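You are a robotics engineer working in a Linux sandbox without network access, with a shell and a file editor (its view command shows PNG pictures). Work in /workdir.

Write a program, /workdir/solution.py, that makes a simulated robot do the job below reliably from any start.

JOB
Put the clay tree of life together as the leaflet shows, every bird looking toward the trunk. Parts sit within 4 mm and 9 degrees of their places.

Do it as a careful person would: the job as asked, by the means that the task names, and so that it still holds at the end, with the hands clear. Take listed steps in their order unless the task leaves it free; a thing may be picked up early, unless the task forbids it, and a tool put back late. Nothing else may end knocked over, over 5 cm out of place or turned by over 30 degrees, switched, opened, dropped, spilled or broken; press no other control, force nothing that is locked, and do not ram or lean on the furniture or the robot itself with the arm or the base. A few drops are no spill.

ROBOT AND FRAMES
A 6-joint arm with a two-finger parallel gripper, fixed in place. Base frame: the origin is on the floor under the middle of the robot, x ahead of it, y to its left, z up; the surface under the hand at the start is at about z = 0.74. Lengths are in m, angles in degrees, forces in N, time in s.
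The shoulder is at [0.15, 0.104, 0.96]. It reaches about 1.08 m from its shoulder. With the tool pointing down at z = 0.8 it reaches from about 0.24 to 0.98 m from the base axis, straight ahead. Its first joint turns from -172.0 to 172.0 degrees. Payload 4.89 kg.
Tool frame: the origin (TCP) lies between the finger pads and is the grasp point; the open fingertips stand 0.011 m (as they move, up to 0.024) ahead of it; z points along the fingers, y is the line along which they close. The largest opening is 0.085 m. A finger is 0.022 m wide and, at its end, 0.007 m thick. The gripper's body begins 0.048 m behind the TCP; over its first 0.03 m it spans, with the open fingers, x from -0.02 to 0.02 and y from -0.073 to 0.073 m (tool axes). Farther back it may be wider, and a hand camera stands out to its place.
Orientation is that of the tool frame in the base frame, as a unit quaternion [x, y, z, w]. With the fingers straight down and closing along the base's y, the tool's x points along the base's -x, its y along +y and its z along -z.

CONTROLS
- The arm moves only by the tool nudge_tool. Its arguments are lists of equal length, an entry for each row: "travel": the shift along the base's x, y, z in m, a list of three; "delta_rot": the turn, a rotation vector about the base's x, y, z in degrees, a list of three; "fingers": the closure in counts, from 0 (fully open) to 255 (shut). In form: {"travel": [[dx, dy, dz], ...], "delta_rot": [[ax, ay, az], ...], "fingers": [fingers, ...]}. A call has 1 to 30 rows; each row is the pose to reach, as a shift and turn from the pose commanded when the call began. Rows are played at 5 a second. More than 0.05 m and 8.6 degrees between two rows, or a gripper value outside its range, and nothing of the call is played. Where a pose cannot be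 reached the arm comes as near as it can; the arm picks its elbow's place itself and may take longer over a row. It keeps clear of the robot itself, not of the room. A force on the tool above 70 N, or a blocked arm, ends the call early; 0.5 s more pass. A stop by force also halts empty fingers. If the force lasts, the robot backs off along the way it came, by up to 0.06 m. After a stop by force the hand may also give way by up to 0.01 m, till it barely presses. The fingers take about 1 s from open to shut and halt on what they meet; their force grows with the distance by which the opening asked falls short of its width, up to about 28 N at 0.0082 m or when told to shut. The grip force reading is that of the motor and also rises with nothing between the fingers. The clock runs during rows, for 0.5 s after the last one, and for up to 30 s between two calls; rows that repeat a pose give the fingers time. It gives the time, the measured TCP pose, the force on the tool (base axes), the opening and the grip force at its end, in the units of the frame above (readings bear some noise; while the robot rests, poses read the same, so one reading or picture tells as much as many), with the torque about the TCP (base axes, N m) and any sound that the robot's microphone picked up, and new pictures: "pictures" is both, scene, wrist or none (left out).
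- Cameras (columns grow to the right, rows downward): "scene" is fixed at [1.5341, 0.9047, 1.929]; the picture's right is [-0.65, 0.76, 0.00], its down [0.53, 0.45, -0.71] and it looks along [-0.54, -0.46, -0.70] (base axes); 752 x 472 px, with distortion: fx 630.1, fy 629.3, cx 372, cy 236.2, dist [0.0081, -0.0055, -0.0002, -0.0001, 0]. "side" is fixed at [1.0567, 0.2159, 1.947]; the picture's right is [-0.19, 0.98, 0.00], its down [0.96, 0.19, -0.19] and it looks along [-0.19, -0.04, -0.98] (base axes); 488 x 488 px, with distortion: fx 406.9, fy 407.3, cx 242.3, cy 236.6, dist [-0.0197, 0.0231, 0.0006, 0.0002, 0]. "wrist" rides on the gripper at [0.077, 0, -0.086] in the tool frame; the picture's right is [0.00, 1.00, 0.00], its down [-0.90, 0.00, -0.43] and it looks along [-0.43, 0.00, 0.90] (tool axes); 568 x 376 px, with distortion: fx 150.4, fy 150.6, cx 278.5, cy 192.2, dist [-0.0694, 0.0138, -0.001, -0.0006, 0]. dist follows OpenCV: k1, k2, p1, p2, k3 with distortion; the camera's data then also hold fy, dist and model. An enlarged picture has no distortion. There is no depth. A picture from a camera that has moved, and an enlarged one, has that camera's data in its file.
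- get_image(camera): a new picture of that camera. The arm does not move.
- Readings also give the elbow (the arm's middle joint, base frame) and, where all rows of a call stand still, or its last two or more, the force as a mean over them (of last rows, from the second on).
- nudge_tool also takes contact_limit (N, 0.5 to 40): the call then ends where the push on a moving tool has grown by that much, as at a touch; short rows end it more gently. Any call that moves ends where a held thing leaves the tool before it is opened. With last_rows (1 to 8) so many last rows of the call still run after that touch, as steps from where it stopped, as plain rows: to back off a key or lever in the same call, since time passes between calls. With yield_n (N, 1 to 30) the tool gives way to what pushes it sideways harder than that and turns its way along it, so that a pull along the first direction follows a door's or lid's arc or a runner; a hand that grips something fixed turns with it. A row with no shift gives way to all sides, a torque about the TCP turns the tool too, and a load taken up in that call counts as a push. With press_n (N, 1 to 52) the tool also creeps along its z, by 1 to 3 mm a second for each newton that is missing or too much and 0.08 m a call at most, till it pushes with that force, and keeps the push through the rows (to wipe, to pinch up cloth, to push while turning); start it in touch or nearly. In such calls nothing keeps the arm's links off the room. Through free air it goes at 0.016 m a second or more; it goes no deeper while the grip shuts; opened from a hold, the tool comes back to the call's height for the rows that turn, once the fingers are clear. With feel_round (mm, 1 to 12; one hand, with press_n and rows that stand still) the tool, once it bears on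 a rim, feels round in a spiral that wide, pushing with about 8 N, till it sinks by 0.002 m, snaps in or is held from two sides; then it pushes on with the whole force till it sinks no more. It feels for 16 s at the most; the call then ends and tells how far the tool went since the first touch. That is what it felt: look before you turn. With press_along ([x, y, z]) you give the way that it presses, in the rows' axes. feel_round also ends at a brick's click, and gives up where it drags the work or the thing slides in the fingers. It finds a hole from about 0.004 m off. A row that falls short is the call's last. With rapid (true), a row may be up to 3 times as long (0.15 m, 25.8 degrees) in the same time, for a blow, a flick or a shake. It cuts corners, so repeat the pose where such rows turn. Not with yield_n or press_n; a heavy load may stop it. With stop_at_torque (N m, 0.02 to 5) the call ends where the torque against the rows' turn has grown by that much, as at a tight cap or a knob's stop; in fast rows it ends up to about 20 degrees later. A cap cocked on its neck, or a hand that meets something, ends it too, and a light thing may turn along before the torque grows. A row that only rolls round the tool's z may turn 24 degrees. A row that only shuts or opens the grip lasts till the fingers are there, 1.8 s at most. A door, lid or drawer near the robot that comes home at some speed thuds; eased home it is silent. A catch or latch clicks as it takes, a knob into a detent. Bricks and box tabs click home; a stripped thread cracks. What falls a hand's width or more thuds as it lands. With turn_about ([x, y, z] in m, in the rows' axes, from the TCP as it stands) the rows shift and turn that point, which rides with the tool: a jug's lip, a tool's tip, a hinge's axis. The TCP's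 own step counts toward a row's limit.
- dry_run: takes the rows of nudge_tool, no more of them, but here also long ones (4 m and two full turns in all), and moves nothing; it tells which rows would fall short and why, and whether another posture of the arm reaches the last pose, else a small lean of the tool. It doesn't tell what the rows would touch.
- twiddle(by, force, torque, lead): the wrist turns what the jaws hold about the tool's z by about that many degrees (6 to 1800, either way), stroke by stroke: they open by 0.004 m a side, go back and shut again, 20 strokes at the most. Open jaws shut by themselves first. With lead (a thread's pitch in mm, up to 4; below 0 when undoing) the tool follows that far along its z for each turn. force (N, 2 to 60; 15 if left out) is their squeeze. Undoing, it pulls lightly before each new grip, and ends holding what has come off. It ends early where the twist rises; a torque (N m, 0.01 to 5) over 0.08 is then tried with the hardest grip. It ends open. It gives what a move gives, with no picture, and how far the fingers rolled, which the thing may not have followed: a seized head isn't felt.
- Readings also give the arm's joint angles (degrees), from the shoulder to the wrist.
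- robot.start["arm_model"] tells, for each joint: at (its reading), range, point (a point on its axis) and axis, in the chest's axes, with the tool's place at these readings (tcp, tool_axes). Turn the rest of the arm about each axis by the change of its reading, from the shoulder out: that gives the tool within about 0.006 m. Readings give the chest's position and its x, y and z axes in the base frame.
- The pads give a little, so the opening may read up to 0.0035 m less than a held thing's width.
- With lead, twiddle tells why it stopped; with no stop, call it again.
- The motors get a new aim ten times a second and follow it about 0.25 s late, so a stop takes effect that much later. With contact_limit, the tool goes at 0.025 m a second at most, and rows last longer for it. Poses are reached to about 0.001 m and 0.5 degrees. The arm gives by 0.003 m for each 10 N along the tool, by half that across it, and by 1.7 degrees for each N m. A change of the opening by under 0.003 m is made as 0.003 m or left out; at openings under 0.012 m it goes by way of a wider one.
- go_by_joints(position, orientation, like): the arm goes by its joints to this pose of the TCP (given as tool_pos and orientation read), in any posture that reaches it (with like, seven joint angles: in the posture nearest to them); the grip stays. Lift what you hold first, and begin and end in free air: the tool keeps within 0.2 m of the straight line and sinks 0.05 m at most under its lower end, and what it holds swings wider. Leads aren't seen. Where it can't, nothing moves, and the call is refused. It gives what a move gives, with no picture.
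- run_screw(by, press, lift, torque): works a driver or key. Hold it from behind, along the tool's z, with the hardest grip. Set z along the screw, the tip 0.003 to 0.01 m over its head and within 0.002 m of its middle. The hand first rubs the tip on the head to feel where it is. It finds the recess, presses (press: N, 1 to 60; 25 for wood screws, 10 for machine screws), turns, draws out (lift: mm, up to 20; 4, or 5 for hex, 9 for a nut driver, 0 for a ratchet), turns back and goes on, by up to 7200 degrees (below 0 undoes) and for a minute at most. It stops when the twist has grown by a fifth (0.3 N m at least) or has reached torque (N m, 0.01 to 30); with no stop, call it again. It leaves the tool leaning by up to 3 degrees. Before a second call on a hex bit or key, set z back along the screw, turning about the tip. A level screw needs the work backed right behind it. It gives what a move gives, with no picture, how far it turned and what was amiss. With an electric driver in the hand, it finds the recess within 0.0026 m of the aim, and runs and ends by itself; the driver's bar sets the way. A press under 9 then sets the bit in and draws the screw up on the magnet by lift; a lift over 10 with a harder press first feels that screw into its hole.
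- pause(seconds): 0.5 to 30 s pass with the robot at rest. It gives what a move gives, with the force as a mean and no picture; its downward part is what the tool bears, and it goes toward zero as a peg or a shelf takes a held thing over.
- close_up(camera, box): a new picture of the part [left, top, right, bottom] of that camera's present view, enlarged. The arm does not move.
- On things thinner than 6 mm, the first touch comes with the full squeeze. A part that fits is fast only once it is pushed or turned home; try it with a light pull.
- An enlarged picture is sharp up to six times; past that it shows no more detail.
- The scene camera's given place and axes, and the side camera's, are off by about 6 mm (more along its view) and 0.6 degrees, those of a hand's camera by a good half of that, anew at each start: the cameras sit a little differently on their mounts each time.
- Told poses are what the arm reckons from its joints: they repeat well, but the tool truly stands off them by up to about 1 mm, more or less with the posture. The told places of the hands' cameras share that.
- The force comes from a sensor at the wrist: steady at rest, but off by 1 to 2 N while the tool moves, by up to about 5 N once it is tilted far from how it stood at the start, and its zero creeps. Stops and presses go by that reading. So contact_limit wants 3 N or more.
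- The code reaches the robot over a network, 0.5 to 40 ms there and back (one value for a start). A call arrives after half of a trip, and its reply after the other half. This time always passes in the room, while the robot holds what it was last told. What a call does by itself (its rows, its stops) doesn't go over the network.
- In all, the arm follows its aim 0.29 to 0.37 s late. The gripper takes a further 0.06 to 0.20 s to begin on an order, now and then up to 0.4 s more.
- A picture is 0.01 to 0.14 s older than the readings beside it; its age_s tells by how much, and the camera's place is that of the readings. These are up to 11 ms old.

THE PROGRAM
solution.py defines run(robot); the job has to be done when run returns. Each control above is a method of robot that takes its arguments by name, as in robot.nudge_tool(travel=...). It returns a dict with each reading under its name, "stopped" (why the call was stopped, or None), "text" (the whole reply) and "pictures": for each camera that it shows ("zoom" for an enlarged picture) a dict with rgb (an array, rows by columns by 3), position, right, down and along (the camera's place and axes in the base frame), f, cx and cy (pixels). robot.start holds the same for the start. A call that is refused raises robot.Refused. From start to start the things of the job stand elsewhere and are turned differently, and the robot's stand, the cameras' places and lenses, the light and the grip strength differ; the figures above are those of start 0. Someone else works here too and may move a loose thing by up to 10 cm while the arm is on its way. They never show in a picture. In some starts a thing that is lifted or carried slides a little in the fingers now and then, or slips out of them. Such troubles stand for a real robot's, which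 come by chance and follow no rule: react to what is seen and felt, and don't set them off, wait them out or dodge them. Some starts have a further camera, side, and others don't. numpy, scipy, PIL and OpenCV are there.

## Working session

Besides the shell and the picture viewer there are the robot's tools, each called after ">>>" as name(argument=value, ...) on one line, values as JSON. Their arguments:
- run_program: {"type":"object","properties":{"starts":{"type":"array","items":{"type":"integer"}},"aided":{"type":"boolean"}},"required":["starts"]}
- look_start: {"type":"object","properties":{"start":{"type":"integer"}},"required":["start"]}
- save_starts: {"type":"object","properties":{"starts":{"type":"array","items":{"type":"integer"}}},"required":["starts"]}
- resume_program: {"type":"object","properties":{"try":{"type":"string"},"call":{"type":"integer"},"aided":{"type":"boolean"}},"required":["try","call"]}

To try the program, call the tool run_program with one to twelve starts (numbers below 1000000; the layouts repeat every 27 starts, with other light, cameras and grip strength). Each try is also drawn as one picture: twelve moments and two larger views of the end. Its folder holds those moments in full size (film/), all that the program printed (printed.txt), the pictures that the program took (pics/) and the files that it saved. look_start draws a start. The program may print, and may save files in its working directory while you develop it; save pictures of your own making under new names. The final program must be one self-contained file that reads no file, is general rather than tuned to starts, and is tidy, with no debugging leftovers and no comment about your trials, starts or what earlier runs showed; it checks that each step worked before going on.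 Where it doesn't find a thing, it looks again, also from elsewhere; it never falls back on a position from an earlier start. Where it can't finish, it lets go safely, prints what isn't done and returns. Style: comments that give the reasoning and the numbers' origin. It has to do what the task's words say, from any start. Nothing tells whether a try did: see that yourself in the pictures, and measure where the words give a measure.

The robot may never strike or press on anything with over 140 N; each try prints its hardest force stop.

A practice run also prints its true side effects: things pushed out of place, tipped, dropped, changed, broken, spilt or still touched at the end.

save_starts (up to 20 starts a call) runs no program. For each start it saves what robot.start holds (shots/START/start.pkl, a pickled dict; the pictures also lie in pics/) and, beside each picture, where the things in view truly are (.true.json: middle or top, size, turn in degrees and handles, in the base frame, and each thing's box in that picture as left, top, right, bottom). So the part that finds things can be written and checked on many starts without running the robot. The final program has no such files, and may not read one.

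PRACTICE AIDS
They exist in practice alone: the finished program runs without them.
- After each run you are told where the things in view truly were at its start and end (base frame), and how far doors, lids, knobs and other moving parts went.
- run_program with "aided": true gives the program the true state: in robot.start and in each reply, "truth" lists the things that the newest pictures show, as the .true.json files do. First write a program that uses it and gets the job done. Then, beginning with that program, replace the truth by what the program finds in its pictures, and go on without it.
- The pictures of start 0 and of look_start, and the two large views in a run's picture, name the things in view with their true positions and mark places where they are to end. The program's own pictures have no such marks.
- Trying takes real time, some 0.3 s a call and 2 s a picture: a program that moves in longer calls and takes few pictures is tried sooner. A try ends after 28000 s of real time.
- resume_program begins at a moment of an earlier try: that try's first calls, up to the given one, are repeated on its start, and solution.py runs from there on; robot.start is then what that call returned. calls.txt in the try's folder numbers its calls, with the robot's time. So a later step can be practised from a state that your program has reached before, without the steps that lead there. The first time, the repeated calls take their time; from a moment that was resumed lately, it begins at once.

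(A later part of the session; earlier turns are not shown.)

```bash
cd /workdir/dev; cat p1_geom.py p2a_colours.py p2_shapes.py
```

```text
import copy
import functools
import itertools

import cv2
import numpy as np
from scipy.spatial import cKDTree
from scipy.spatial.transform import Rotation

MM = 0.001
X, Y, Z = np.eye(3)


# ---------------------------------------------------------------------------
# Poses: 4x4 matrices, in metres and degrees
# ---------------------------------------------------------------------------

def unit(v):
    return v / np.maximum(np.linalg.norm(v, axis=-1, keepdims=True), 1e-12)


def pose(place=(0, 0, 0), axes=np.eye(3)):
    out = np.eye(4)
    out[:3, :3], out[:3, 3] = axes, place
    return out


def rotation(vector):
    """The matrix of a rotation vector given in degrees."""
    return cv2.Rodrigues(np.radians(np.asarray(vector, float)))[0]


def turn(axis, degrees):
    return pose(axes=rotation(np.asarray(axis) * degrees))


def rotation_vector(matrix):
    return Rotation.from_matrix(matrix[:3, :3]).as_rotvec(degrees=True)


def inverse(t):
    return pose(-t[:3, :3].T @ t[:3, 3], t[:3, :3].T)


def apply(t, points):
    return np.asarray(points) @ t[:3, :3].T + t[:3, 3]


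def shifted(t, by):
    return pose(t[:3, 3] + by, t[:3, :3])


def between(a, b, share):
    """The pose that share of the way from a to b."""
    turned = rotation(rotation_vector(b[:3, :3] @ a[:3, :3].T) * share)
    return pose(a[:3, 3] + (b[:3, 3] - a[:3, 3]) * share, turned @ a[:3, :3])


def angle(a, b):
    return np.degrees(np.arccos(np.clip(np.dot(unit(a), unit(b)), -1, 1)))


def apart(a, b):
    """Distance and angle between two poses."""
    cosine = (np.sum(a[:3, :3] * b[:3, :3]) - 1) / 2
    return np.linalg.norm(a[:3, 3] - b[:3, 3]), np.degrees(np.arccos(np.clip(cosine, -1, 1)))


def heading(v):
    return np.degrees(np.arctan2(v[1], v[0]))


def wrap(degrees):
    return (degrees + 180) % 360 - 180


def swing(a, b):
    """The smallest rotation (vector, degrees) that takes direction a to b."""
    return unit(np.cross(a, b)) * angle(a, b)


# ---------------------------------------------------------------------------
# Shapes: unions of simple convex solids, which rays can be cast at
# ---------------------------------------------------------------------------
# A solid is (form, colour, middle, half axes as columns, taper), given in mm.
# In its own unit coordinates u, a ball is |u| <= 1; a rod (round) and a block
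# (square) span |u_z| <= 1 and have the half widths 1 + taper * u_z.

BALL, ROD, BLOCK = range(3)
CORNERS = np.array(list(itertools.product((-1, 1), repeat=3)))


def ball(colour, middle, radii, pitch=0, yaw=0):
    axes = rotation(Z * yaw) @ rotation(Y * pitch) * radii
    return [(BALL, colour, np.array(middle, float), axes, (0, 0))]


def rod(colour, start, end, r0, r1):
    start, end = np.array(start, float), np.array(end, float)
    along = unit(end - start)
    across = unit(np.cross(along, X if abs(along[1]) > 0.9 else Y))
    r = (r0 + r1) / 2
    axes = np.c_[across * r, np.cross(along, across) * r, (end - start) / 2]
    return [(ROD, colour, (start + end) / 2, axes, ((r1 - r) / r,) * 2)]


def lathe(colour, profile, x=0):
    """Upright rods through the (radius, height) points of a profile."""
    return [solid for (r0, z0), (r1, z1) in zip(profile, profile[1:]) if z1 > z0
            for solid in rod(colour, (x, 0, z0), (x, 0, z1), r0, r1)]


def drum(colour, r, height, bevel):
    return lathe(colour, [(r - bevel, 0), (r, bevel), (r, height - bevel), (r - bevel, height)])


def band(colour, r, z0, z1):
    return lathe(colour, [(r, z0), (r, z1)])


def block(colour, low, high, narrowing=0):
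    low, high = np.array(low, float), np.array(high, float)
    half = (high - low) / 2 - np.array([1, 1, 0]) * narrowing / 2
    return [(BLOCK, colour, (low + high) / 2, np.diag(half), tuple(-narrowing / 2 / half[:2]))]


def tenon(colour, x, z, length, width, height, bevel=1):
    a, b, shoulder = length / 2, width / 2, z + height - 2 * bevel
    return (block(colour, (x - a, -b, z - 1), (x + a, b, shoulder))
            + block(colour, (x - a, -b, shoulder), (x + a, b, z + height), bevel))


def skin(form, middle, axes, taper, spacing):
    """Points on a solid's surface, about `spacing` apart."""
    steps = [np.linspace(-1, 1, 2 * int(h / spacing) + 3) for h in np.linalg.norm(axes, axis=0)]
    u = np.stack(np.meshgrid(*steps), -1).reshape(-1, 3)
    u = u[abs(u).max(1) > 0.999]
    if form == BALL:
        u = unit(u)
    elif form == ROD:
        u[:, :2] = unit(u[:, :2]) * abs(u[:, :2]).max(1, keepdims=True)
    u[:, :2] *= 1 + taper * u[:, 2:]
    return u @ axes.T + middle


class Shape:
    def __init__(self, solids):
        form, colour, middle, axes, taper = zip(*solids)
        self.form = np.array(form)
        self.colour = np.array([COLOUR_NAMES.index(c) for c in colour] + [-1])
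        self.middle, self.axes = np.array(middle) * MM, np.array(axes) * MM
        self.taper = np.array(taper, float)
        self.to_unit = np.linalg.inv(self.axes)
        half = np.linalg.norm(self.axes, axis=1)
        wide = half[:, :2] * (1 + abs(self.taper))
        self.reach = np.choose(self.form, [half.max(1), np.hypot(wide[:, 0], half[:, 2]),
                                           np.hypot(np.hypot(*wide.T), half[:, 2])])
        spacing = min(max(2 * MM, half.max() / 25), 8 * MM)
        self.skins = [skin(*solid, spacing) for solid in zip(self.form, self.middle, self.axes, self.taper)]
        points = np.vstack(self.skins)
        self.points = points[np.unique(np.round(points / spacing), axis=0, return_index=True)[1]]
        self.low, self.high = points.min(0), points.max(0)
        self.centre = (self.low + self.high) / 2
        self.radius = np.linalg.norm(points - self.centre, axis=1).max()
        self.corners = (CORNERS @ self.axes.transpose(0, 2, 1) + self.middle[:, None]).reshape(-1, 3)

    def gap(self, points):
        """The least distance from points (in the shape's frame) to a shape made of blocks."""
        half = np.linalg.norm(self.axes, axis=1)
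        directions = (self.axes / half[:, None]).transpose(1, 0, 2).reshape(3, -1)
        along = points @ directions - np.einsum('qi,qij->qj', self.middle, self.axes / half[:, None]).ravel()
        outside = np.maximum(abs(along) - half.ravel(), 0) ** 2
        return np.sqrt((outside[:, 0::3] + outside[:, 1::3] + outside[:, 2::3]).min(initial=1))

    def cast(self, place, origin, rays):
        """Depth (inf for a miss) and colour (-1) at which unit rays meet the shape at `place`."""
        rays = rays @ place[:3, :3]
        offset = apply(inverse(place), origin) - self.middle
        # Only pairs of a ray and a solid whose bounding ball it meets are worked out.
        ray, solid = np.nonzero((offset ** 2).sum(1) - (rays @ offset.T) ** 2 < self.reach ** 2)
        ox, oy, oz = np.einsum('qij,qj->qi', self.to_unit, offset)[solid].T
        dx, dy, dz = np.einsum('nij,nj->ni', self.to_unit[solid], rays[ray]).T + 1e-9
        form, (kx, ky) = self.form[solid], self.taper[solid].T
        near = np.minimum((-1 - oz) / dz, (1 - oz) / dz)
        far = np.maximum((-1 - oz) / dz, (1 - oz) / dz)
        square = np.where(form == BALL, 1, -kx ** 2)
        a = dx ** 2 + dy ** 2 + square * dz ** 2
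        b = ox * dx + oy * dy + (square * oz - kx) * dz
        c = ox ** 2 + oy ** 2 + (square * oz - 2 * kx) * oz - 1
        disc = b * b - a * c
        root = np.sqrt(np.maximum(disc, 0))
        enter, leave = (-b - root) / a, (-b + root) / a
        # A ray steeper than a cone's side stays inside it on the wide end.
        enter = np.where((a < 0) & (kx * dz < 0), -np.inf, enter)
        leave = np.where((a < 0) & (kx * dz > 0), np.inf, np.where(disc < 0, -np.inf, leave))
        flat = form == BLOCK
        enter[flat], leave[flat] = -np.inf, np.inf
        for o, d, k in ((ox, dx, kx), (-ox, -dx, kx), (oy, dy, ky), (-oy, -dy, ky)):
            rate = (d - k * dz)[flat]
            t = (1 + k * oz - o)[flat] / rate
            enter[flat] = np.maximum(enter[flat], np.where(rate < 0, t, -np.inf))
            leave[flat] = np.minimum(leave[flat], np.where(rate > 0, t, np.inf))
        near, far = np.maximum(near, enter), np.minimum(far, leave)
        hits = np.nonzero((near < far) & (near > 0))[0]
        hits = hits[np.argsort(-near[hits])]  # the nearest hit of a ray is written last
        depth, first = np.full(len(rays), np.inf), np.full(len(rays), -1)
        depth[ray[hits]], first[ray[hits]] = near[hits], solid[hits]
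        return depth, self.colour[first]


# ---------------------------------------------------------------------------
# The paints: hue and its half width (degrees), saturation from and to, value
# from and to. They are taken relative to the grey board, which cancels the
# camera's exposure and colour cast.
# ---------------------------------------------------------------------------

COLOURS = {
    'blue': (229, 10, 0.35, 1, 0.15, 2), 'pink': (329, 12, 0.35, 1, 0.25, 2),
    'orange': (23, 5, 0.58, 1, 0.35, 2), 'yellow': (44, 8, 0.55, 1, 0.3, 2),
    'teal': (188, 10, 0.3, 1, 0.15, 2), 'red': (359, 7, 0.42, 1, 0.25, 2),
    'purple': (268, 11, 0.28, 1, 0.2, 2), 'stem': (107, 15, 0.28, 1, 0.12, 2),
    'bough': (133, 15, 0.24, 1, 0.12, 2), 'leaf': (93, 12, 0.3, 1, 0.2, 2),
    'clay': (21, 5, 0.33, 0.68, 0.35, 2), 'wax': (42, 14, 0.12, 0.35, 0.45, 2),
    'white': (0, 180, 0, 0.12, 0.8, 2), 'steel': (0, 180, 0, 0.16, 0.45, 1.05),
    'hole': (188, 25, 0.25, 1, 0, 0.45), 'wood': (29, 5, 0.38, 0.6, 0.4, 1.6),
    'board': (0, 180, 0, 0.04, 0.5, 1.1), 'black': (0, 180, 0, 0.3, 0, 0.6),
}
COLOUR_NAMES = list(COLOURS)
COLOUR_TABLE = np.array(list(COLOURS.values()), np.float32)


# ---------------------------------------------------------------------------
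# The kit. Sizes (mm) were measured on enlarged pictures from several sides.
# A part's origin is the middle of its underside; x is the long way of its
# socket and tenon, which for a bird is the way it looks.
# ---------------------------------------------------------------------------

def circle(radius, count):
    """(x, y, degrees) of evenly spaced places."""
    return [(radius * np.cos(np.radians(a)), radius * np.sin(np.radians(a)), a)
            for a in np.arange(count) * 360 / count]


def foot_solids():
    solids = lathe('clay', [(70, 0), (70, 22), (17.4, 42)]) + tenon('clay', 0, 42, 18, 12, 17)
    for x, y, a in circle(49.2, 12):
        solids += ball('stem', (x, y, 30), (11.7, 5.7, 2.5), yaw=a)
    return solids


def trunk_solids(colour, height):
    solids = drum(colour, 17, height, 0.9) + tenon('clay', 0, height, 18, 12, 17)
    solids += band('white', 17.15, 5, 8) + band('white', 17.15, height - 8, height - 5)
    for x, y, a in circle(16.5, 8):
        solids += ball('yellow', (x, y, height / 2), (1.2, 2.7, 2.7), yaw=a)
    return solids


def bough_solids(stations):
    solids = drum('bough', 18, 30, 0.9) + band('yellow', 18.15, 12, 18) + tenon('clay', 0, 30, 18, 12, 17)
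    arm = [(16, 15), (34, 10.1), (stations[-1] - 17.5, 10.1), (stations[-1], 14)]
    for side in (-1, 1):
        for (x0, z0), (x1, z1) in zip(arm, arm[1:]):
            solids += rod('bough', (side * x0, 0, z0), (side * x1, 0, z1), 6.4, 6.4)
        for number, x in enumerate(stations):
            solids += lathe('white', [(6, 12), (11.7, 20.5), (12, 24)], side * x)
            solids += (tenon('steel', side * x, 24, 8, 4, 12) if number < 2
                       else lathe('steel', [(3, 24), (3, 34), (2, 36)], side * x))
            for y in (-6, 6):
                solids += ball('leaf', (side * (x - 20), y, 11), (9.2, 1.8, 4), pitch=-side * 25)
    return solids


def bird_solids(colour, wing):
    return (drum('stem', 9, 15, 1) + ball(colour, (0, 0, 23), (13.8, 8.45, 8.95))
            + ball(colour, (10.5, 0, 34), (5.95,) * 3) + rod('orange', (15, 0, 34), (21.6, 0, 34), 2.2, 0.2)
            + ball(colour, (-14, 0, 28.8), (10.1, 4.45, 2.3), pitch=44)
            + ball(wing, (-2, -7.4, 24), (8.45, 1.75, 4.5), pitch=20)
            + ball(wing, (-2, 7.4, 24), (8.45, 1.75, 4.5), pitch=20))


def flower_solids(colour):
    solids = drum('stem', 9, 15, 1) + ball('yellow', (0, 0, 29), (7, 5.5, 7))
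    for x, z, _ in circle(10.7, 8):
        solids += ball(colour, (x, 0, 29 + z), (5.6, 4.15, 5.6))
    return solids


def cup_solids():
    # The holes for the candle and for the pin are drawn as dark spots.
    return (drum('teal', 14, 30, 0.7) + band('white', 14.15, 20, 24)
            + band('hole', 7.4, 29, 30.03) + band('hole', 3.4, -0.03, 1))


def sun_solids():
    solids = drum('yellow', 16, 21.7, 1) + rod('yellow', (0, -4, 44), (0, 4, 44), 23, 23)
    for side in (-1, 1):
        solids += rod('yellow', (0, 4 * side, 44), (0, 7.1 * side, 44), 23, 19.7)
    for x, z, a in circle(1, 12):
        if not 210 < a < 330:
            solids += rod('orange', (23 * x, 0, 44 + 23 * z), (32 * x, 0, 44 + 32 * z), 4, 1)
    return solids


def candle_solids():
    return lathe('wax', [(7, 0), (7, 60), (2.8, 66.2)])


class Kind:
    """A sort of part: how many the kit has, after what spin (degrees; 0 if it is round) it
    looks the same again, the colours and size (mm) of the spots that give it away, and
    the holds that it offers."""

    def __init__(self, name, solids, count, symmetry, keys, spot, holds):
        self.name, self.shape, self.count, self.symmetry = name, Shape(solids), count, symmetry
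        self.keys, self.spot, self.holds = [COLOUR_NAMES.index(key) for key in keys], spot * MM, holds


# A hold: the height (mm) at which the pads meet the part, how far their tips reach past
# that, the part's width there, the directions of closing (degrees off the part's y, either
# way), a cost, and how the part behaves. It stays put in a FIRM hold, which may be used on
# the tree, and in a PINCH between two points; it turns toward the pads in a SWIVEL.
FIRM, PINCH, SWIVEL = range(3)
ANY = range(0, 91, 15)
STEM_HOLDS = [(11, 5, 18, [0], 0, FIRM), (11, 5, 18, [15], 0.3, SWIVEL),
              (11, 5, 18, [30], 0.8, SWIVEL), (11, 5, 18, [42], 1.4, SWIVEL), (7, 5, 18, [75, 90], 0, PINCH)]
BIRD_HOLDS = STEM_HOLDS + [(34, 12, 43, [90], 0.8, PINCH)]
FLOWER_HOLDS = STEM_HOLDS + [(29, 7, 32, [90], 0.6, PINCH), (29, 7, 11, [0], 1, PINCH)]
SUN_HOLDS = [(44, 12, 14.2, [0], 0, FIRM), (13, 6, 32, [0, 15], 0.3, FIRM), (11, 5, 32, [60, 75, 90], 0.5, PINCH),
             (44, 12, 14.2, [15, 30], 1, SWIVEL), (44, 12, 14.2, [42], 1.6, SWIVEL), (44, 8, 64, [90], 1.5, PINCH)]
BOUGH_HOLDS = [(39, 5, 12, [0], 0, FIRM), (39, 5, 18, [90], 0.4, FIRM), (20, 8, 36, [0, 15, 30, 45], 0.5, FIRM)]


def trunk_holds(height):
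    return [(height - 14, 10, 34, ANY, 0, FIRM), (height + 9, 5, 12, [0], 0.3, FIRM),
            (height + 9, 5, 18, [90], 0.5, FIRM)]


# Large things come first, so that they claim their pixels before the small ones are sought.
KINDS = {kind.name: kind for kind in (
    Kind('foot', foot_solids(), 1, 30, ['clay'], 35, []),
    Kind('long bough', bough_solids((48, 92, 135)), 1, 180, ['bough'], 12, BOUGH_HOLDS),
    Kind('short bough', bough_solids((46, 90)), 1, 180, ['bough'], 12, BOUGH_HOLDS),
    Kind('short trunk', trunk_solids('red', 45), 1, 180, ['red'], 12, trunk_holds(45)),
    Kind('tall trunk', trunk_solids('purple', 62), 1, 180, ['purple'], 12, trunk_holds(62)),
    Kind('sun', sun_solids(), 1, 180, ['yellow'], 12, SUN_HOLDS),
    Kind('cup', cup_solids(), 2, 0, ['teal'], 9, [(18, 8, 28, ANY, 0, FIRM)]),
    Kind('blue bird', bird_solids('blue', 'yellow'), 2, 360, ['blue'], 6, BIRD_HOLDS),
    Kind('pink flower', flower_solids('pink'), 2, 180, ['pink'], 6, FLOWER_HOLDS),
    Kind('candle', candle_solids(), 2, 0, ['wax'], 6, [(50, 8, 14, ANY, 0, FIRM), (36, 8, 14, ANY, 0.5, FIRM)]),
    Kind('orange flower', flower_solids('orange'), 2, 180, ['orange', 'stem'], 5, FLOWER_HOLDS),
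    Kind('white bird', bird_solids('white', 'teal'), 2, 360, ['teal', 'stem', 'white'], 4, BIRD_HOLDS),
)}

# The board's origin is the middle of its top, with y toward the leaflet. It carries two
# wooden pegs for the boughs and two wooden holders for the candles.
BOARD_HALF, BOARD_THICKNESS = np.array([420, 165]) * MM, 12 * MM
BOARD = Shape(block('board', (-420, -165, -0.3), (420, 165, 0)))
BOARD_RIM = Shape([solid for side in (-1, 1) for solid in
                   block('board', (-428, 165 * side - 8, -1), (428, 165 * side + 8, 0))
                   + block('board', (420 * side - 8, -173, -1), (420 * side + 8, 173, 0))])
FITTINGS = [(Shape(tenon('wood', 0, 0, 18, 12, 17)), pose((x, 0.123, 0))) for x in (-0.255, 0.225)]
FITTINGS += [(Shape(drum('wood', 13, 12, 0.8)), pose((x, -0.085, 0))) for x in (-0.045, 0.045)]
# The leaflet's origin is the middle of its lower edge; it leans back at 60 degrees.
LEAFLET = Shape([(BLOCK, 'white', rotation(X * 60) @ (0, 151, 0), rotation(X * 60) * (210.5, 151, 0.5), (0, 0))])


class Slot:
    """A place on the tree: `x` and `z` (mm) on the part below, over a joint `depth` deep."""

    def __init__(self, kind, parent, x, z, depth):
        self.kind, self.parent, self.depth, self.thing = KINDS[kind], parent, depth * MM, None
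        # A part on the +x side is turned round, so that every bird looks toward the trunk.
        self.offset = pose((x * MM, 0, z * MM)) @ turn(Z, 180 * (x > 0))

    def seat(self):
        """The pose that its part is to have: on the real part below, if that is there yet."""
        below = self.parent.thing.place if self.parent.thing else self.parent.seat()
        return below @ self.offset


def leaflet_steps(root):
    """The slots in the order of the leaflet's steps 2 to 10; step 1 is the foot."""
    def pair(kind, parent, x):
        return [Slot(kind, parent, side * x, 24, 12) for side in (-1, 1)]

    short_trunk = Slot('short trunk', root, 0, 42, 17)
    long_bough = Slot('long bough', short_trunk, 0, 45, 17)
    cups = pair('cup', long_bough, 135)
    tall_trunk = Slot('tall trunk', long_bough, 0, 30, 17)
    short_bough = Slot('short bough', tall_trunk, 0, 62, 17)
    return ([short_trunk, long_bough] + pair('pink flower', long_bough, 48) + pair('blue bird', long_bough, 92)
            + cups + [tall_trunk, short_bough] + pair('orange flower', short_bough, 46)
            + pair('white bird', short_bough, 90) + [Slot('sun', short_bough, 0, 30, 17)]
            + [Slot('candle', cup, 0, 15, 15) for cup in cups])
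```

```bash
cd /workdir/dev; cat p3_vision.py p4_body.py
```

```text
# ---------------------------------------------------------------------------
# Pictures
# ---------------------------------------------------------------------------

def likeness(hsv, colour):
    """How well pixels (hue, saturation, value) match a named colour, 0 to 1."""
    hue, spread, s_low, s_high, v_low, v_high = np.moveaxis(COLOUR_TABLE[colour], -1, 0)
    h, s, v = np.moveaxis(hsv, -1, 0)
    miss = ((np.maximum(abs(wrap(h - hue)) - spread, 0) / 4) ** 2
            + (np.maximum(np.maximum(s_low - s, s - s_high), 0) / 0.05) ** 2
            + (np.maximum(np.maximum(v_low - v, v - v_high), 0) / 0.1) ** 2)
    return np.exp(-miss / 2)


class View:
    """A picture without distortion, with the camera's pose (x right, y down, z along)."""

    def __init__(self, picture):
        self.rgb = picture['rgb']
        self.f, self.centre = picture['f'], np.array([picture['cx'], picture['cy']])
        if 'dist' in picture:
            lens = lambda fy: np.array([[self.f, 0, picture['cx']], [0, fy, picture['cy']], [0, 0, 1]])
            self.rgb = cv2.undistort(self.rgb, lens(picture['fy']), np.array(picture['dist']), None, lens(self.f))
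        axes = Rotation.from_matrix(np.c_[picture['right'], picture['down'], picture['along']]).as_matrix()
        self.told = pose(picture['position'], axes)
        self.camera = self.told
        self.size = np.array(self.rgb.shape[1::-1])
        self.grey = np.full(3, 160, np.float32)  # the board's colour in this picture
        self.hand = None  # the tool's pose, for a picture of the hand's camera
        self.screens = []  # (shape, pose) of the hand and its load, which hide things

    @property
    def eye(self):
        return self.camera[:3, 3]

    def project(self, points):
        local = apply(inverse(self.camera), points)
        return self.f * local[..., :2] / np.maximum(local[..., 2:], 1e-3) + self.centre

    def rays(self, pixels):
        flat = (np.reshape(pixels, (-1, 2)) - self.centre) / self.f
        return unit(np.c_[flat, np.ones(len(flat))]) @ self.camera[:3, :3].T

    def inside(self, pixels, border=0):
        return np.all((pixels >= border) & (pixels <= self.size - 1 - border), -1)

    def pixel_size(self, point):
        return apply(inverse(self.camera), point)[..., 2] / self.f

    def sample(self, pixels):
        """Colours at a 2D array of pixels, as multiples of the board's grey."""
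        colours = cv2.remap(self.rgb, pixels.astype(np.float32), None, cv2.INTER_LINEAR,
                            borderMode=cv2.BORDER_REPLICATE)
        return colours / self.grey

    def on_plane(self, pixels, height):
        """The points at a height that are seen at these pixels."""
        rays = self.rays(pixels)
        return self.eye + rays * ((height - self.eye[2]) / np.minimum(rays[:, 2:], -0.05))

    def silhouette(self, shape, place, border=0):
        """The pixels that a shape covers, grown by a border (pixels)."""
        mask = np.zeros(self.rgb.shape[:2], np.uint8)
        for points in shape.skins:
            points = apply(place, points)
            points = points[(points - self.eye) @ self.camera[:3, 2] > 10 * MM]
            if len(points) > 2:
                cv2.fillConvexPoly(mask, cv2.convexHull(np.int32(np.round(self.project(points)))), 1)
        return cv2.dilate(mask, np.ones((2 * int(border) + 1,) * 2, np.uint8)) > 0

    def covered(self, rays, depth, others):
        """Which rays meet one of the other (shape, pose) pairs before `depth`."""
        hidden = np.zeros(len(rays), bool)
        for shape, place in others:
            offset = apply(place, shape.centre) - self.eye
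            near = offset @ offset - (rays @ offset) ** 2 < shape.radius ** 2
            if near.any():
                hidden[near] |= shape.cast(place, self.eye, rays[near])[0] < depth[near]
        return hidden


def to_hsv(colours):
    return cv2.cvtColor(colours.astype(np.float32), cv2.COLOR_RGB2HSV)


def pixel_grid(low, high, step):
    return np.stack(np.meshgrid(np.arange(low[0], high[0], step), np.arange(low[1], high[1], step)), -1)


# ---------------------------------------------------------------------------
# Fitting a shape's pose to the edges in pictures
# ---------------------------------------------------------------------------

RING = np.array([(np.cos(a), np.sin(a)) for a in np.arange(12) * np.pi / 6 + 0.2])


def outline(view, shape, place, others, cells=90):
    """Where a view should show borders between colours: pixels, normals, the colours
    on the near and on the far side, and the points on the shape."""
    def cast(pixels):
        return shape.cast(place, view.eye, view.rays(pixels))

    box = view.project(apply(place, shape.points[::5]))
    low, high = np.maximum(box.min(0) - 8, 2), np.minimum(box.max(0) + 8, view.size - 2)
    if np.any(high - low < 8):
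        return None
    step = max(np.sqrt(np.prod(high - low)) / cells, 1.0)
    grid = pixel_grid(low, high, step)
    colour = cast(grid)[1].reshape(grid.shape[:2])
    across, down = colour[:, :-1] != colour[:, 1:], colour[:-1] != colour[1:]
    a, b = np.r_[grid[:, :-1][across], grid[:-1][down]], np.r_[grid[:, 1:][across], grid[1:][down]]
    first = np.r_[colour[:, :-1][across], colour[:-1][down]]
    if len(a) < 8:
        return None
    some = np.unique(np.linspace(0, len(a) - 1, 600).astype(int))
    a, b, first = a[some], b[some], first[some]
    for _ in range(4):
        middle = (a + b) / 2
        same = (cast(middle)[1] == first)[:, None]
        a, b = np.where(same, middle, a), np.where(same, b, middle)
    (depth_a, colour_a), (depth_b, colour_b) = cast(a), cast(b)
    a_near = depth_a < depth_b
    near, far = np.where(a_near, colour_a, colour_b), np.where(a_near, colour_b, colour_a)
    pixels, depth = (a + b) / 2, np.minimum(depth_a, depth_b)
    # A ring of rays gives the border's normal and weeds out corners and slivers.
    around = cast(pixels[:, None] + RING * np.clip(step, 1.5, 2.5))[1].reshape(len(pixels), -1)
    is_near, is_far = around == near[:, None], around == far[:, None]
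    normals = (is_far * 1.0 - is_near) @ RING
    keep = (np.linalg.norm(normals, axis=1) > 6.8) & ((is_near | is_far).all(1))
    normals = unit(normals)
    for side in (-3, 3):
        keep &= ~view.covered(view.rays(pixels + side * normals), depth + MM, others)
    if keep.sum() < 8:
        return None
    points = view.eye + view.rays(pixels) * depth[:, None]
    return pixels[keep], normals[keep], near[keep], far[keep], points[keep]


def find_edges(view, pixels, normals, near, far, span):
    """Along each normal, the offset (pixels) and quality of the step from the near
    colour to the far one. A colour of -1 stands for any background."""
    step = max(0.5, span / 16)
    side = max(int(round(2.0 / step)), 1)
    along = np.arange(-span - 2 * side * step, span + 2.01 * side * step, step)
    line = pixels[:, None] + normals[:, None] * along[:, None]
    tangent = normals[:, None, ::-1] * (1, -1)
    colours = sum(view.sample(line + k * tangent) for k in (-1, 0, 1)) / 3
    hsv = to_hsv(colours)
    like_near = likeness(hsv, near[:, None])
    tinted = COLOUR_TABLE[near, 1] < 180
    like_far = np.where(far[:, None] >= 0, likeness(hsv, far[:, None]), 1 - 0.7 * like_near * tinted[:, None])
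    # Changes of tint count double: shadows change only the brightness.
    colours = 2 * colours - colours.mean(2, keepdims=True)
    colours = cv2.GaussianBlur(colours, (0, 1), 0.7 / step)
    slope = np.linalg.norm(np.gradient(colours, step, axis=1), axis=2)
    fits = (0.08 + np.roll(like_near, side, 1)) * (0.08 + np.roll(like_far, -side, 1))
    peak = (slope >= np.roll(slope, 1, 1)) & (slope > np.roll(slope, -1, 1)) & (abs(along) <= span)
    quality = peak * fits * slope / (slope + 0.05) * (slope > 0.015) * view.inside(line, 1)
    best = np.clip(np.argmax(quality / (1 + (along / span) ** 2), 1), 1, len(along) - 2)
    rows = np.arange(len(best))
    before, at, after = (slope[rows, best + k] for k in (-1, 0, 1))
    fine = np.clip((after - before) / np.maximum(2 * (2 * at - before - after), 1e-9), -0.5, 0.5)
    return along[best] + fine * step, quality[rows, best]


class Edges:
    """Edges found in one view. Each spans a plane with the eye, in which its point of the
    shape has to lie: so the pose follows from distances between points and planes."""

    def __init__(self, view, shape, place, others, span):
        self.view, self.count = view, 0
        found = outline(view, shape, place, others)
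        if found is None:
            return
        pixels, normals, near, far, points = found
        self.pixel = np.maximum(view.pixel_size(points), 1e-5)
        span = float(np.clip(span / np.median(self.pixel), 2.5, 40))
        offset, self.quality = find_edges(view, pixels, normals, near, far, span)
        seen = pixels + normals * offset[:, None]
        self.planes = unit(np.cross(view.rays(seen), view.rays(seen + normals[:, ::-1] * (1, -1))))
        self.local = apply(inverse(place), points)
        self.span, self.count = span * self.pixel, len(pixels)

    def misses(self, place):
        points = apply(place, self.local)
        return points, ((points - self.view.eye) * self.planes).sum(1)

    def weights(self, miss, tight):
        """Tukey weights. An edge is good to half a pixel or 0.15 mm, and as errors run
        along whole borders a view counts as no more than 40 separate edges."""
        noise = np.maximum(0.5 * self.pixel, 0.15 * MM)
        cut = np.maximum(self.span * tight, 3 * noise)
        robust = np.maximum(1 - (miss / cut) ** 2, 0) ** 2
        return robust * np.minimum(self.quality / 0.5, 1) / noise ** 2 * min(1, 40 / self.count)

    def agreeing(self, place):
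        close = abs(self.misses(place)[1]) < np.maximum(1.2 * self.pixel, 0.4 * MM)
        return np.sum(close & (self.quality > 0.12))


def moved(place, step):
    """A pose after a shift (m) and a turn about its own origin (radians), in base axes."""
    return pose(place[:3, 3] + step[:3], rotation(np.degrees(step[3:])) @ place[:3, :3])


def difference(a, b):
    return np.r_[a[:3, 3] - b[:3, 3], np.radians(rotation_vector(a[:3, :3] @ b[:3, :3].T))]


def trust(shift, tilt, axes=np.eye(3)):
    """The information matrix of a belief good to `shift` (mm) along, and `tilt` (degrees)
    about, the given axes."""
    frame = np.kron(np.eye(2), axes[:3, :3])
    spread = np.r_[np.ones(3) * shift * MM, np.radians(np.ones(3) * tilt)]
    return frame @ np.diag(spread ** -2) @ frame.T


class Fit:
    def __init__(self, place, info, agreement, count):
        self.place, self.info, self.agreement, self.count = place, info, agreement, count


def fit(shape, place, views, others=(), spans=(4, 2, 1), prior=None, info=None):
    """Refines a pose, searching ever closer (spans, mm) round the outline. `prior` and
    `info` hold what is known beforehand. `agreement` is the share of edges that match."""
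    prior = place if prior is None else prior
    info = trust(20, 15) if info is None else info
    found, total = [], info
    for span in spans:
        found = [Edges(v, shape, place, list(others) + v.screens, span * MM) for v in views]
        found = [e for e in found if e.count]
        for tight in (1.5, 1.0, 0.6, 0.4, 0.3):
            total, pull = info.copy(), info @ difference(prior, place)
            for edges in found:
                points, miss = edges.misses(place)
                rows = np.c_[edges.planes, np.cross(points - place[:3, 3], edges.planes)]
                weighted = rows.T * edges.weights(miss, tight)
                total += weighted @ rows
                pull -= weighted @ miss
            place = moved(place, np.linalg.solve(total, pull))
    count = sum(e.count for e in found)
    return Fit(place, total, sum(e.agreeing(place) for e in found) / max(count, 1), count)


def calibrate(shape, place, views, correction):
    """Fits one thing and the error of the hand camera's mount to many views of that thing.
    The mount is told to about 4 mm (more along the view) and 0.4 degrees: that is the prior."""
    for span in (6, 4, 2, 1):
        for view in views:
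            view.camera = view.told @ correction
        found = [Edges(v, shape, place, v.screens, span * MM) for v in views]
        found = [e for e in found if e.count]
        seen = [e.planes @ e.view.camera[:3, :3] for e in found]
        for tight in (1.5, 1.0, 0.6, 0.4, 0.3):
            total = np.zeros((12, 12))
            total[:6, :6], total[6:, 6:] = trust(50, (0.1, 0.1, 20)), trust((4, 4, 10), 0.4)
            error = np.r_[0, 0, 0, np.radians(swing(place[:3, 2], Z)), difference(np.eye(4), correction)]
            pull = total @ error
            for edges, planes in zip(found, seen):
                view = edges.view
                view.camera = view.told @ correction
                edges.planes = planes @ view.camera[:3, :3].T
                points, miss = edges.misses(place)
                rows = np.c_[edges.planes, np.cross(points - place[:3, 3], edges.planes), -planes,
                             -np.cross(points - view.eye, edges.planes) @ view.camera[:3, :3]]
                weighted = rows.T * edges.weights(miss, tight)
                total += weighted @ rows
                pull -= weighted @ miss
            step = np.linalg.solve(total, pull)
            place, correction = moved(place, step[:6]), correction @ moved(np.eye(4), step[6:])
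    for view in views:
        view.camera = view.told @ correction
    return place, correction


# ---------------------------------------------------------------------------
# The robot's own body
# ---------------------------------------------------------------------------

DOWN = np.diag([-1.0, 1, -1])  # fingers down, the camera on the robot's side
PAD_WIDTH, PAD_LENGTH = 22 * MM, 37.5 * MM
# Widths (mm) that the fingers reach at some closures (counts).
CLOSURES, WIDTHS = (255, 215, 170, 130, 100, 0), (0, 13.1, 28.5, 41.7, 52.0, 85.1)


def knuckle(opening):
    """Where (y, z in mm) a finger hangs on its 57.5 mm link, which swings as the hand shuts."""
    y = opening / MM / 2 + 7.5
    return np.array([y, np.sqrt(57.5 ** 2 - (y - 13.2) ** 2) - 77.5])


def tip_length(opening):
    """How far the fingertips stand ahead of the TCP."""
    return (knuckle(opening)[1] + 44.5) * MM


def bar(start, end, width, thickness):
    """A link of the hand between two (y, z) points."""
    start, end = np.r_[0, start], np.r_[0, end]
    along = unit(end - start)
    axes = np.c_[X * width, np.cross(along, X) * thickness, end - start + along * thickness * 0.8] / 2
    return [(BLOCK, 'black', (start + end) / 2, axes, (0, 0))]


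@functools.lru_cache(None)
def hand_shape(millimetres):
    """The gripper at an opening, in the tool frame. The two pads come first."""
    joint = knuckle(millimetres * MM)
    swung = np.arctan2(37, 44) - np.arctan2(joint[0] - 13.2, joint[1] + 77.5)
    pivot = np.array([30.6, -83.5])
    crank = pivot + 31.8 * np.array([np.cos(swung - 0.13), np.sin(swung - 0.13)])
    heel = joint + (18, -6.5)
    links = [(joint + (-4, 9.6), joint + (-4, 41.7), 22, 7), (joint + (2.5, 2), joint + (2.5, 35), 14, 7.5),
             (joint, heel, 28, 13), (heel, joint + (3, 13), 14, 9), ((13.2, -77.5), joint, 35, 13),
             (crank, heel, 28, 14), (pivot, crank, 27, 14), ((33, -84), (9, -56), 30, 18)]
    solids = [solid for start, end, width, thickness in links for side in ((1, 1), (-1, 1))
              for solid in bar(np.multiply(start, side), np.multiply(end, side), width, thickness)]
    solids += block('black', (-24, -40, -100), (24, 40, -78)) + block('black', (-38, -38, -150), (38, 38, -99))
    # A box on one side of the body; on the other the camera and its bracket.
    solids += block('black', (-54, -17, -127), (-31, 17, -85))
    solids += [(BLOCK, 'black', np.array([82.0, 0, -102]), rotation(Y * -25.5) * 12.5, (0, 0))]
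    solids += [(BLOCK, 'black', np.array([54.0, 0, -116]), rotation(Y * -23) * (20, 8, 6), (0, 0))]
    return Shape(solids)


class Posture:
    """The arm's joint angles and links for a tool pose, with the elbow up. The lengths are
    those of the arm model: 0.425 and 0.392 m for the long links, then 0.134 m sideways,
    0.1 m on, and 0.242 m along the tool."""

    RADII = np.array([0.055, 0.06, 0.039, 0.044, 0.044, 0.042])  # of the links, as seen in pictures

    def __init__(self, tool, shoulder):
        z = tool[:3, 2]
        wrist = tool[:3, 3] - 0.242 * z - shoulder
        pan = np.arctan2(wrist[1], wrist[0]) - np.arcsin(0.134 / max(np.hypot(*wrist[:2]), 0.135))
        ahead, side = np.array([np.cos(pan), np.sin(pan), 0]), np.array([-np.sin(pan), np.cos(pan), 0])
        pitch = np.arctan2(z @ ahead, -z[2])
        on, across = ahead * np.cos(pitch) + Z * np.sin(pitch), np.arcsin(np.clip(z @ side, -1, 1))
        end = wrist - 0.134 * side - 0.1 * on
        bend = np.arccos(np.clip((end @ end - 0.425 ** 2 - 0.392 ** 2) / (2 * 0.425 * 0.392), -1, 1))
        lift = np.arctan2(end @ ahead, end[2]) - np.arctan2(0.392 * np.sin(bend), 0.425 + 0.392 * np.cos(bend))
        roll = np.arctan2(tool[:3, 1] @ on, -tool[:3, 0] @ on)
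        self.angles = np.degrees([pan, lift, bend, pitch, across, roll])
        # This keeps it off the joints' stops, the stretched elbow and the wrist's singular line.
        self.valid = np.all(abs(self.angles - (0, 10, 82, 0, 0, 0)) < (160, 85, 63, 80, 66, 169))
        elbow = 0.425 * (ahead * np.sin(lift) + Z * np.cos(lift))
        self.links = shoulder + np.array([
            (0.138 * side, elbow + 0.138 * side), (elbow + 0.02 * side, elbow + 0.15 * side),
            (elbow + 0.007 * side, end + 0.007 * side), (end - 0.02 * side, end + 0.134 * side),
            (wrist - 0.125 * on, wrist), (wrist - 0.025 * z, wrist + 0.09 * z)])


def tool_at(angles, shoulder):
    """The tool pose for a Posture's angles."""
    pan, lift, bend, pitch, across, roll = angles
    wrist = turn(Z, pan) @ turn(Y, lift) @ pose((0, 0.134, 0.425)) @ turn(Y, bend) @ pose((0, 0, 0.392))
    wrist = wrist @ turn(Y, -lift - bend - pitch) @ pose((0.1, 0, 0)) @ turn(X, across)
    return shifted(wrist @ pose((0, 0, -0.242), DOWN) @ turn(Z, roll), shoulder)
```

```bash
cd /workdir/dev; cat p5_scene.py
```

```text
# ---------------------------------------------------------------------------
# What is on the table, and finding it in pictures
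# ---------------------------------------------------------------------------

class Thing:
    def __init__(self, kind, place):
        self.kind, self.shape, self.place = kind, kind.shape, place
        self.slot = None  # where it sits on the tree, once it does
        self.doubtful = False  # whether it needs a closer look before it is taken
        self.views = []  # such closer looks

    @property
    def centre(self):
        return apply(self.place, self.shape.centre)

    @property
    def tilt(self):
        return angle(self.place[:3, 2], Z)


def upright(place):
    """The pose with its z axis swung to the vertical."""
    return pose(place[:3, 3], rotation(swing(place[:3, 2], Z)) @ place[:3, :3])


def highest(results):
    """The best of some (merit, pose) pairs."""
    return max(results, key=lambda result: result[0], default=(0, None))


class Clues:
    """How much each pixel of a view speaks for (up to 1) or against (-0.5) each colour.
    A colour that the board or the table has too counts for little."""

    def __init__(self, view, screens):
        self.view = view
        hsv = to_hsv(view.rgb / view.grey)
        self.like = np.array([likeness(hsv, colour) for colour in range(len(COLOURS))])
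        ground = self.like[[COLOUR_NAMES.index('board'), COLOUR_NAMES.index('wood')]].max(0)
        self.votes = self.like * (1.5 - 0.7 * ground) - 0.5
        self.open = np.ones(ground.shape, bool)
        for shape, place in screens + view.screens:
            self.open &= ~view.silhouette(shape, place, 2)
        self.open[[0, -1]] = self.open[:, [0, -1]] = False

    def claim(self, shape, place):
        """Takes the pixels that a known thing explains out of the search."""
        own = self.like[np.unique(shape.colour[:-1])].max(0) > 0.2
        own = np.uint8(self.view.silhouette(shape, place, 2) & own)
        self.open &= cv2.dilate(own, np.ones((3, 3), np.uint8)) == 0  # with its blurred border

    def spots(self, colour, size, height):
        """(strength, pixel) of the blobs of a colour that are about `size` in radius."""
        view = self.view
        sigma = size / view.pixel_size(view.on_plane(view.size / 2, height)[0])
        shrink = max(sigma / 4, 1)
        paint = np.float32(np.maximum(self.votes[colour], 0) * self.open)
        paint = cv2.resize(paint, None, fx=1 / shrink, fy=1 / shrink, interpolation=cv2.INTER_AREA)
        blob = cv2.GaussianBlur(paint, (0, 0), sigma / shrink) - cv2.GaussianBlur(paint, (0, 0), 2.5 * sigma / shrink)
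        rows, columns = np.nonzero((blob == cv2.dilate(blob, np.ones((9, 9), np.uint8))) & (blob > 0.03))
        return [(blob[r, c], (np.array([c, r]) + 0.5) * shrink) for r, c in zip(rows, columns)]

    def tally(self, shape, place, shifts):
        """For each shift of the shape: the mean vote for its colours, and the share of it in sight."""
        view, centre = self.view, apply(place, shape.centre)
        if not view.inside(view.project(centre), -0.7 * shape.radius / view.pixel_size(centre)):
            return np.zeros((2, len(shifts)))
        box = view.project(apply(place, shape.points[::9]))
        low, high = box.min(0), box.max(0) + 1
        pixels = pixel_grid(low, high, np.sqrt(np.prod(high - low)) / 22).reshape(-1, 2)
        colour = shape.cast(place, view.eye, view.rays(pixels))[1]
        at = pixels[colour >= 0] + (view.project(centre + shifts) - view.project(centre))[:, None]
        x, y = np.moveaxis(np.clip(np.round(at), 0, view.size - 1).astype(int), -1, 0)
        seen = self.open[y, x]
        return np.array([(self.votes[colour[colour >= 0], y, x] * seen).sum(1), seen.sum(1)]) / max(x.shape[1], 1)


def colour_match(shape, place, clues, reach=0.0):
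    """The best mean vote within `reach` of a pose, and the pose that gets it."""
    steps = np.linspace(-reach, reach, 13 if reach else 1)
    shifts = np.array([(x, y, 0) for x in steps for y in steps])
    votes, seen = sum(c.tally(shape, place, shifts) for c in clues)
    score = votes / np.maximum(seen, 0.8)
    return score.max(), shifted(place, shifts[score.argmax()])


@functools.lru_cache(None)
def attitudes(kind, standing):
    """The ways in which a part may stand or lie, in steps of about 10 mm at its rim."""
    step = min(20, np.degrees(10 * MM / kind.shape.radius))
    if standing:
        return [turn(Z, spin) for spin in np.arange(0, kind.symmetry or step, step)]
    points = kind.shape.points - kind.shape.points.mean(0)
    rests = [turn(X, 180)] if kind.name == 'cup' else []
    for spin in np.arange(0, kind.symmetry or 1, 180 if 'bough' in kind.name else 45):
        # On its side it comes to rest where its middle is lowest.
        leans = [turn(X, lean) @ turn(Z, spin) for lean in range(70, 112, 3)]
        rests.append(max(leans, key=lambda lean: apply(lean, points)[:, 2].min()))
    return [turn(Z, yaw) @ rest for rest in rests for yaw in np.arange(0, 360, step)]


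class Scene:
    def __init__(self, board):
        self.board, self.leaflet, self.things = board, None, []
        self.phantoms = []  # chance matches that a closer look did not bear out

    @property
    def level(self):
        return self.board[2, 3]

    def over_board(self, points, inset=0.0):
        return np.all(abs(apply(inverse(self.board), points)[..., :2]) < BOARD_HALF - inset, -1)

    def ground(self, points, inset=0.0):
        return self.level - BOARD_THICKNESS * ~self.over_board(points, inset)

    def rested(self, shape, place):
        """The pose raised or lowered until the shape touches the board or the table."""
        points = apply(place, shape.points)
        return shifted(place, -Z * (points[:, 2] - self.ground(points, 2 * MM)).min())

    def screens(self):
        return [] if self.leaflet is None else [(LEAFLET, self.leaflet)]

    def shapes(self, *skip):
        """(shape, pose) of everything that stands on the board or the table."""
        return ([(t.shape, t.place) for t in self.things if t not in skip] + self.screens()
                + [(shape, self.board @ place) for shape, place in FITTINGS])

    def later(self, gone, new=()):
        """A scene as it would be without some things and with others."""
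        scene = copy.copy(self)
        scene.things = [thing for thing in self.things if thing not in gone] + list(new)
        return scene

    def loose(self, kind=None):
        return [t for t in self.things if t.slot is None and t.kind.holds and kind in (None, t.kind)]

    def settle(self, shape, place, views, others, spans, standing):
        """Fits a thing that rests on the ground, which fixes its distance from the camera."""
        for span in spans:
            prior = self.rested(shape, upright(place) if standing else place)
            info = trust((20, 20, 0.3), (0.2, 0.2, 20)) if standing else trust((20, 20, 1.5), 15)
            found = fit(shape, prior if standing else place, views, others, (span,), prior, info)
            place = found.place
        return found

    def judge(self, shape, place, clues, others, spans, standing):
        """(merit, pose) after a fit. The merit adds up matching edges and colours: a true
        part gets about 0.8 to 1.4, a chance match under 0.7."""
        found = self.settle(shape, place, [c.view for c in clues], others, spans, standing)
        centre = apply(found.place, shape.centre)
        for thing in self.things:  # two things cannot fill the same space
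            if np.linalg.norm(apply(thing.place, thing.shape.points) - centre, axis=1).min() < 5 * MM:
                return 0, None
        edges = found.agreement * min(1, found.count / 120)
        return edges + colour_match(shape, found.place, clues)[0] / 2, found.place

    def identify(self, kind, guesses, clues, standing):
        """The best (merit, pose) near the guessed poses. Colours narrow them down for the fit."""
        shape, others = kind.shape, self.shapes()
        ranked = [colour_match(shape, guess, clues, max(12 * MM, kind.spot)) for guess in guesses]
        ranked.sort(key=lambda r: -r[0])
        spans = (shape.radius / MM / 25 + 2, 3, 2)
        best = highest(self.judge(shape, place, clues, others, spans, standing)
                       for score, place in ranked[:3 if standing else 6] if score > max(0.12, ranked[0][0] - 0.15))
        if standing and 0.3 < best[0] < 1 and kind.name != 'foot':  # perhaps it leans on something
            leaning = self.judge(shape, best[1], clues, others, (8, 6, 4, 3, 2), False)
            best = leaning if leaning[0] > best[0] + 0.15 else best
        return best

    def guesses(self, kind, colour, view, pixel, standing):
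        """Poses in which a part shows the middle of its patch of this colour at the pixel."""
        shape = kind.shape
        patch = np.vstack([points for points, c in zip(shape.skins, shape.colour) if c == colour]).mean(0)
        for attitude in attitudes(kind, standing):
            offset, lowest = apply(attitude, patch), apply(attitude, shape.points[::3])[:, 2].min()
            for level in (self.level, self.level - BOARD_THICKNESS):
                place = shifted(attitude, view.on_plane(pixel, level - lowest + offset[2])[0] - offset)
                centre = apply(place, shape.centre)
                if level in (self.ground(centre, 15 * MM), self.ground(centre, -10 * MM)):
                    yield place

    def seeds(self, kind, clues, near):
        """The strongest spots of a part's key colours that lie on the table, no two together."""
        height = self.level + kind.shape.centre[2] * 0.7
        spots = [(strength, colour, c.view, pixel) for c in clues for colour in kind.keys
                 for strength, pixel in c.spots(colour, kind.spot, height)]
        seeds, taken = [], []
        for _, colour, view, pixel in sorted(spots, key=lambda s: -s[0]):
            point = view.on_plane(pixel, height)[0]
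            x, y = apply(inverse(self.board), point)[:2]
            on_table = abs(x) < 0.7 and -0.2 < y < 0.4 and (kind.name != 'foot' or self.over_board(point))
            if near is not None and np.linalg.norm((point - near)[:2]) > kind.shape.radius + 25 * MM:
                continue
            if on_table and all(np.linalg.norm(point - other) > 2 * kind.spot + 4 * MM for other in taken):
                seeds.append((colour, view, pixel))
                taken.append(point)
        return seeds[:3 + 3 * len(kind.keys)]

    def find_one(self, kind, clues, near=None):
        """The best (merit, pose) of a kind among the unclaimed pixels. Most parts stand,
        so other attitudes are tried only if no spot is a good standing one."""
        seeds, best = self.seeds(kind, clues, near), (0, None)
        for standing in (True, False)[:1 if kind.name == 'foot' else 2]:
            for seed in seeds[:None if standing else 5]:
                found = self.identify(kind, list(self.guesses(kind, *seed, standing)), clues, standing)
                best = highest([best, found])
                if best[0] > 1.15:
                    break
            if best[0] > 1 and angle(best[1][:3, 2], Z) < 2:
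                break
        return best

    def clues(self, views):
        """Clues in which the known things have claimed their pixels."""
        clues = [Clues(view, self.screens()) for view in views]
        for thing, c in itertools.product(self.things + self.phantoms, clues):
            c.claim(thing.shape, thing.place)
        return clues

    def missing(self):
        return [kind for kind in KINDS.values() for _ in range(kind.count - sum(t.kind is kind for t in self.things))]

    def search(self, views, kinds):
        """Adds a part of each of these kinds, if one can be seen in the views."""
        clues = self.clues(views)
        for kind in kinds:
            merit, place = self.find_one(kind, clues)
            if merit > 0.68:
                thing = Thing(kind, place)
                # One view cannot tell the attitude of a part that lies, nor its level at the board's edge.
                thing.doubtful = merit < 0.8 or thing.tilt > 2 or not self.over_board(place[:3, 3], 8 * MM)
                self.things.append(thing)
                for c in clues:
                    c.claim(kind.shape, place)

    def drop_vanished(self, views):
        """Forgets the loose things whose places are in sight and show other colours."""
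        clues = [Clues(view, self.screens()) for view in views]
        for thing, c in itertools.product([t for t in self.things if t.slot], clues):
            c.open &= ~c.view.silhouette(thing.shape, thing.place)
        for thing in self.loose():
            seen = sum(c.tally(thing.shape, thing.place, np.zeros((1, 3)))[1, 0] for c in clues)
            edges = fit(thing.shape, thing.place, views, self.shapes(thing), (2,), info=trust(1, 2)).agreement
            if seen > 0.5 and edges + colour_match(thing.shape, thing.place, clues, 1.5 * MM)[0] / 2 < 0.65:
                self.things.remove(thing)

    def has_stranger(self, view, extra=()):
        """Whether something coloured is on the board where nothing should be."""
        hsv = to_hsv(view.rgb / view.grey)
        odd = (hsv[..., 1] > 0.3) & (hsv[..., 2] > 0.2)
        odd &= view.silhouette(BOARD, self.board) & ~view.silhouette(BOARD_RIM, self.board)
        pixel = view.pixel_size(view.on_plane(view.size / 2, self.level)[0])
        for shape, place in self.shapes() + list(extra) + view.screens:
            odd &= ~view.silhouette(shape, place, 5 * MM / pixel + 2)
        odd = cv2.morphologyEx(np.uint8(odd), cv2.MORPH_OPEN, np.ones((3, 3), np.uint8))
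        return odd.sum() * (pixel / MM) ** 2 > 80  # mm^2; the least part shows about 150


def find_board(views, level):
    """The board's rough pose, or None: the rectangle that is grey inside and not around it,
    on a map of the table's plane with 6 mm cells."""
    cell, half = 6 * MM, 190
    grid = pixel_grid((-half, -half), (half + 1, half + 1), 1) * cell + (0.5, 0)
    points = np.dstack([grid, np.full(grid.shape[:2], level)])
    total, weight = np.zeros((2,) + grid.shape[:2], np.float32)
    for view in views:
        pixels = view.project(points)
        hsv = to_hsv(view.sample(pixels))
        seen = view.inside(pixels, 2) & (hsv[..., 2] > 0.35)
        total += seen * np.clip((0.24 - hsv[..., 1]) / 0.06, -1, 1)
        weight += seen
    grey, size = total / np.maximum(weight, 1), np.int32(np.round(2 * BOARD_HALF / cell))

    def best_at(yaw):
        matrix = cv2.getRotationMatrix2D((half, half), float(yaw), 1)
        turned = cv2.warpAffine(grey, matrix, grey.shape)
        inner, outer = (cv2.boxFilter(turned, -1, tuple(size + extra), normalize=False) for extra in (0, 8))
        score = inner / size.prod() - (outer - inner) / ((size + 8).prod() - size.prod())
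        row, column = np.unravel_index(score.argmax(), score.shape)
        middle = (cv2.invertAffineTransform(matrix) @ (column, row, 1) - half) * cell + (0.5, 0)
        return score.max(), pose((*middle, level)) @ turn(Z, yaw)

    score, board = highest(best_at(yaw) for yaw in np.arange(0, 180, 1.5))
    if score < 0.9:  # 2 would be a perfect match
        return None
    return board @ turn(Z, 180 * (board[:2, 1] @ board[:2, 3] > 0))  # with y toward the robot


def board_grey(views, board):
    return np.median(np.vstack([view.rgb[view.silhouette(BOARD, board)] for view in views]), 0).astype(np.float32)


def find_leaflet(views, board):
    """The best fit of the leaflet along the board's near edge."""
    info = trust((50, 20, 0.3), (0.05, 0.05, 3), board)
    fits = [fit(LEAFLET, board @ pose((x, 0.197, -0.009)), views, (), (25, 12, 5), info=info)
            for x in np.arange(-0.2, 0.21, 0.04)]
    return max(fits, key=lambda found: found.agreement)


def tenon_direction(foot, views):
    """The foot's leaves repeat every 30 degrees. Of these six ways, the tenon lies in the
    one whose edges and creases show the strongest shading."""
    probe = Shape(tenon('clay', 0, 43, 18, 12, 16) + block('wood', (-8, -5, 58), (8, 5, 59.05)))

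    def shading(place):
        steps = []
        for view in views:
            found = outline(view, probe, place, view.screens)
            if found is not None:
                pixels, normals = found[:2]
                near, far = view.sample(np.array([pixels - 2 * normals, pixels + 2 * normals]))
                steps.append(np.minimum(abs(near - far).sum(1), 0.4).mean())
        return sum(steps)

    return max((foot @ turn(Z, spin) for spin in range(0, 180, 30)), key=shading)
```

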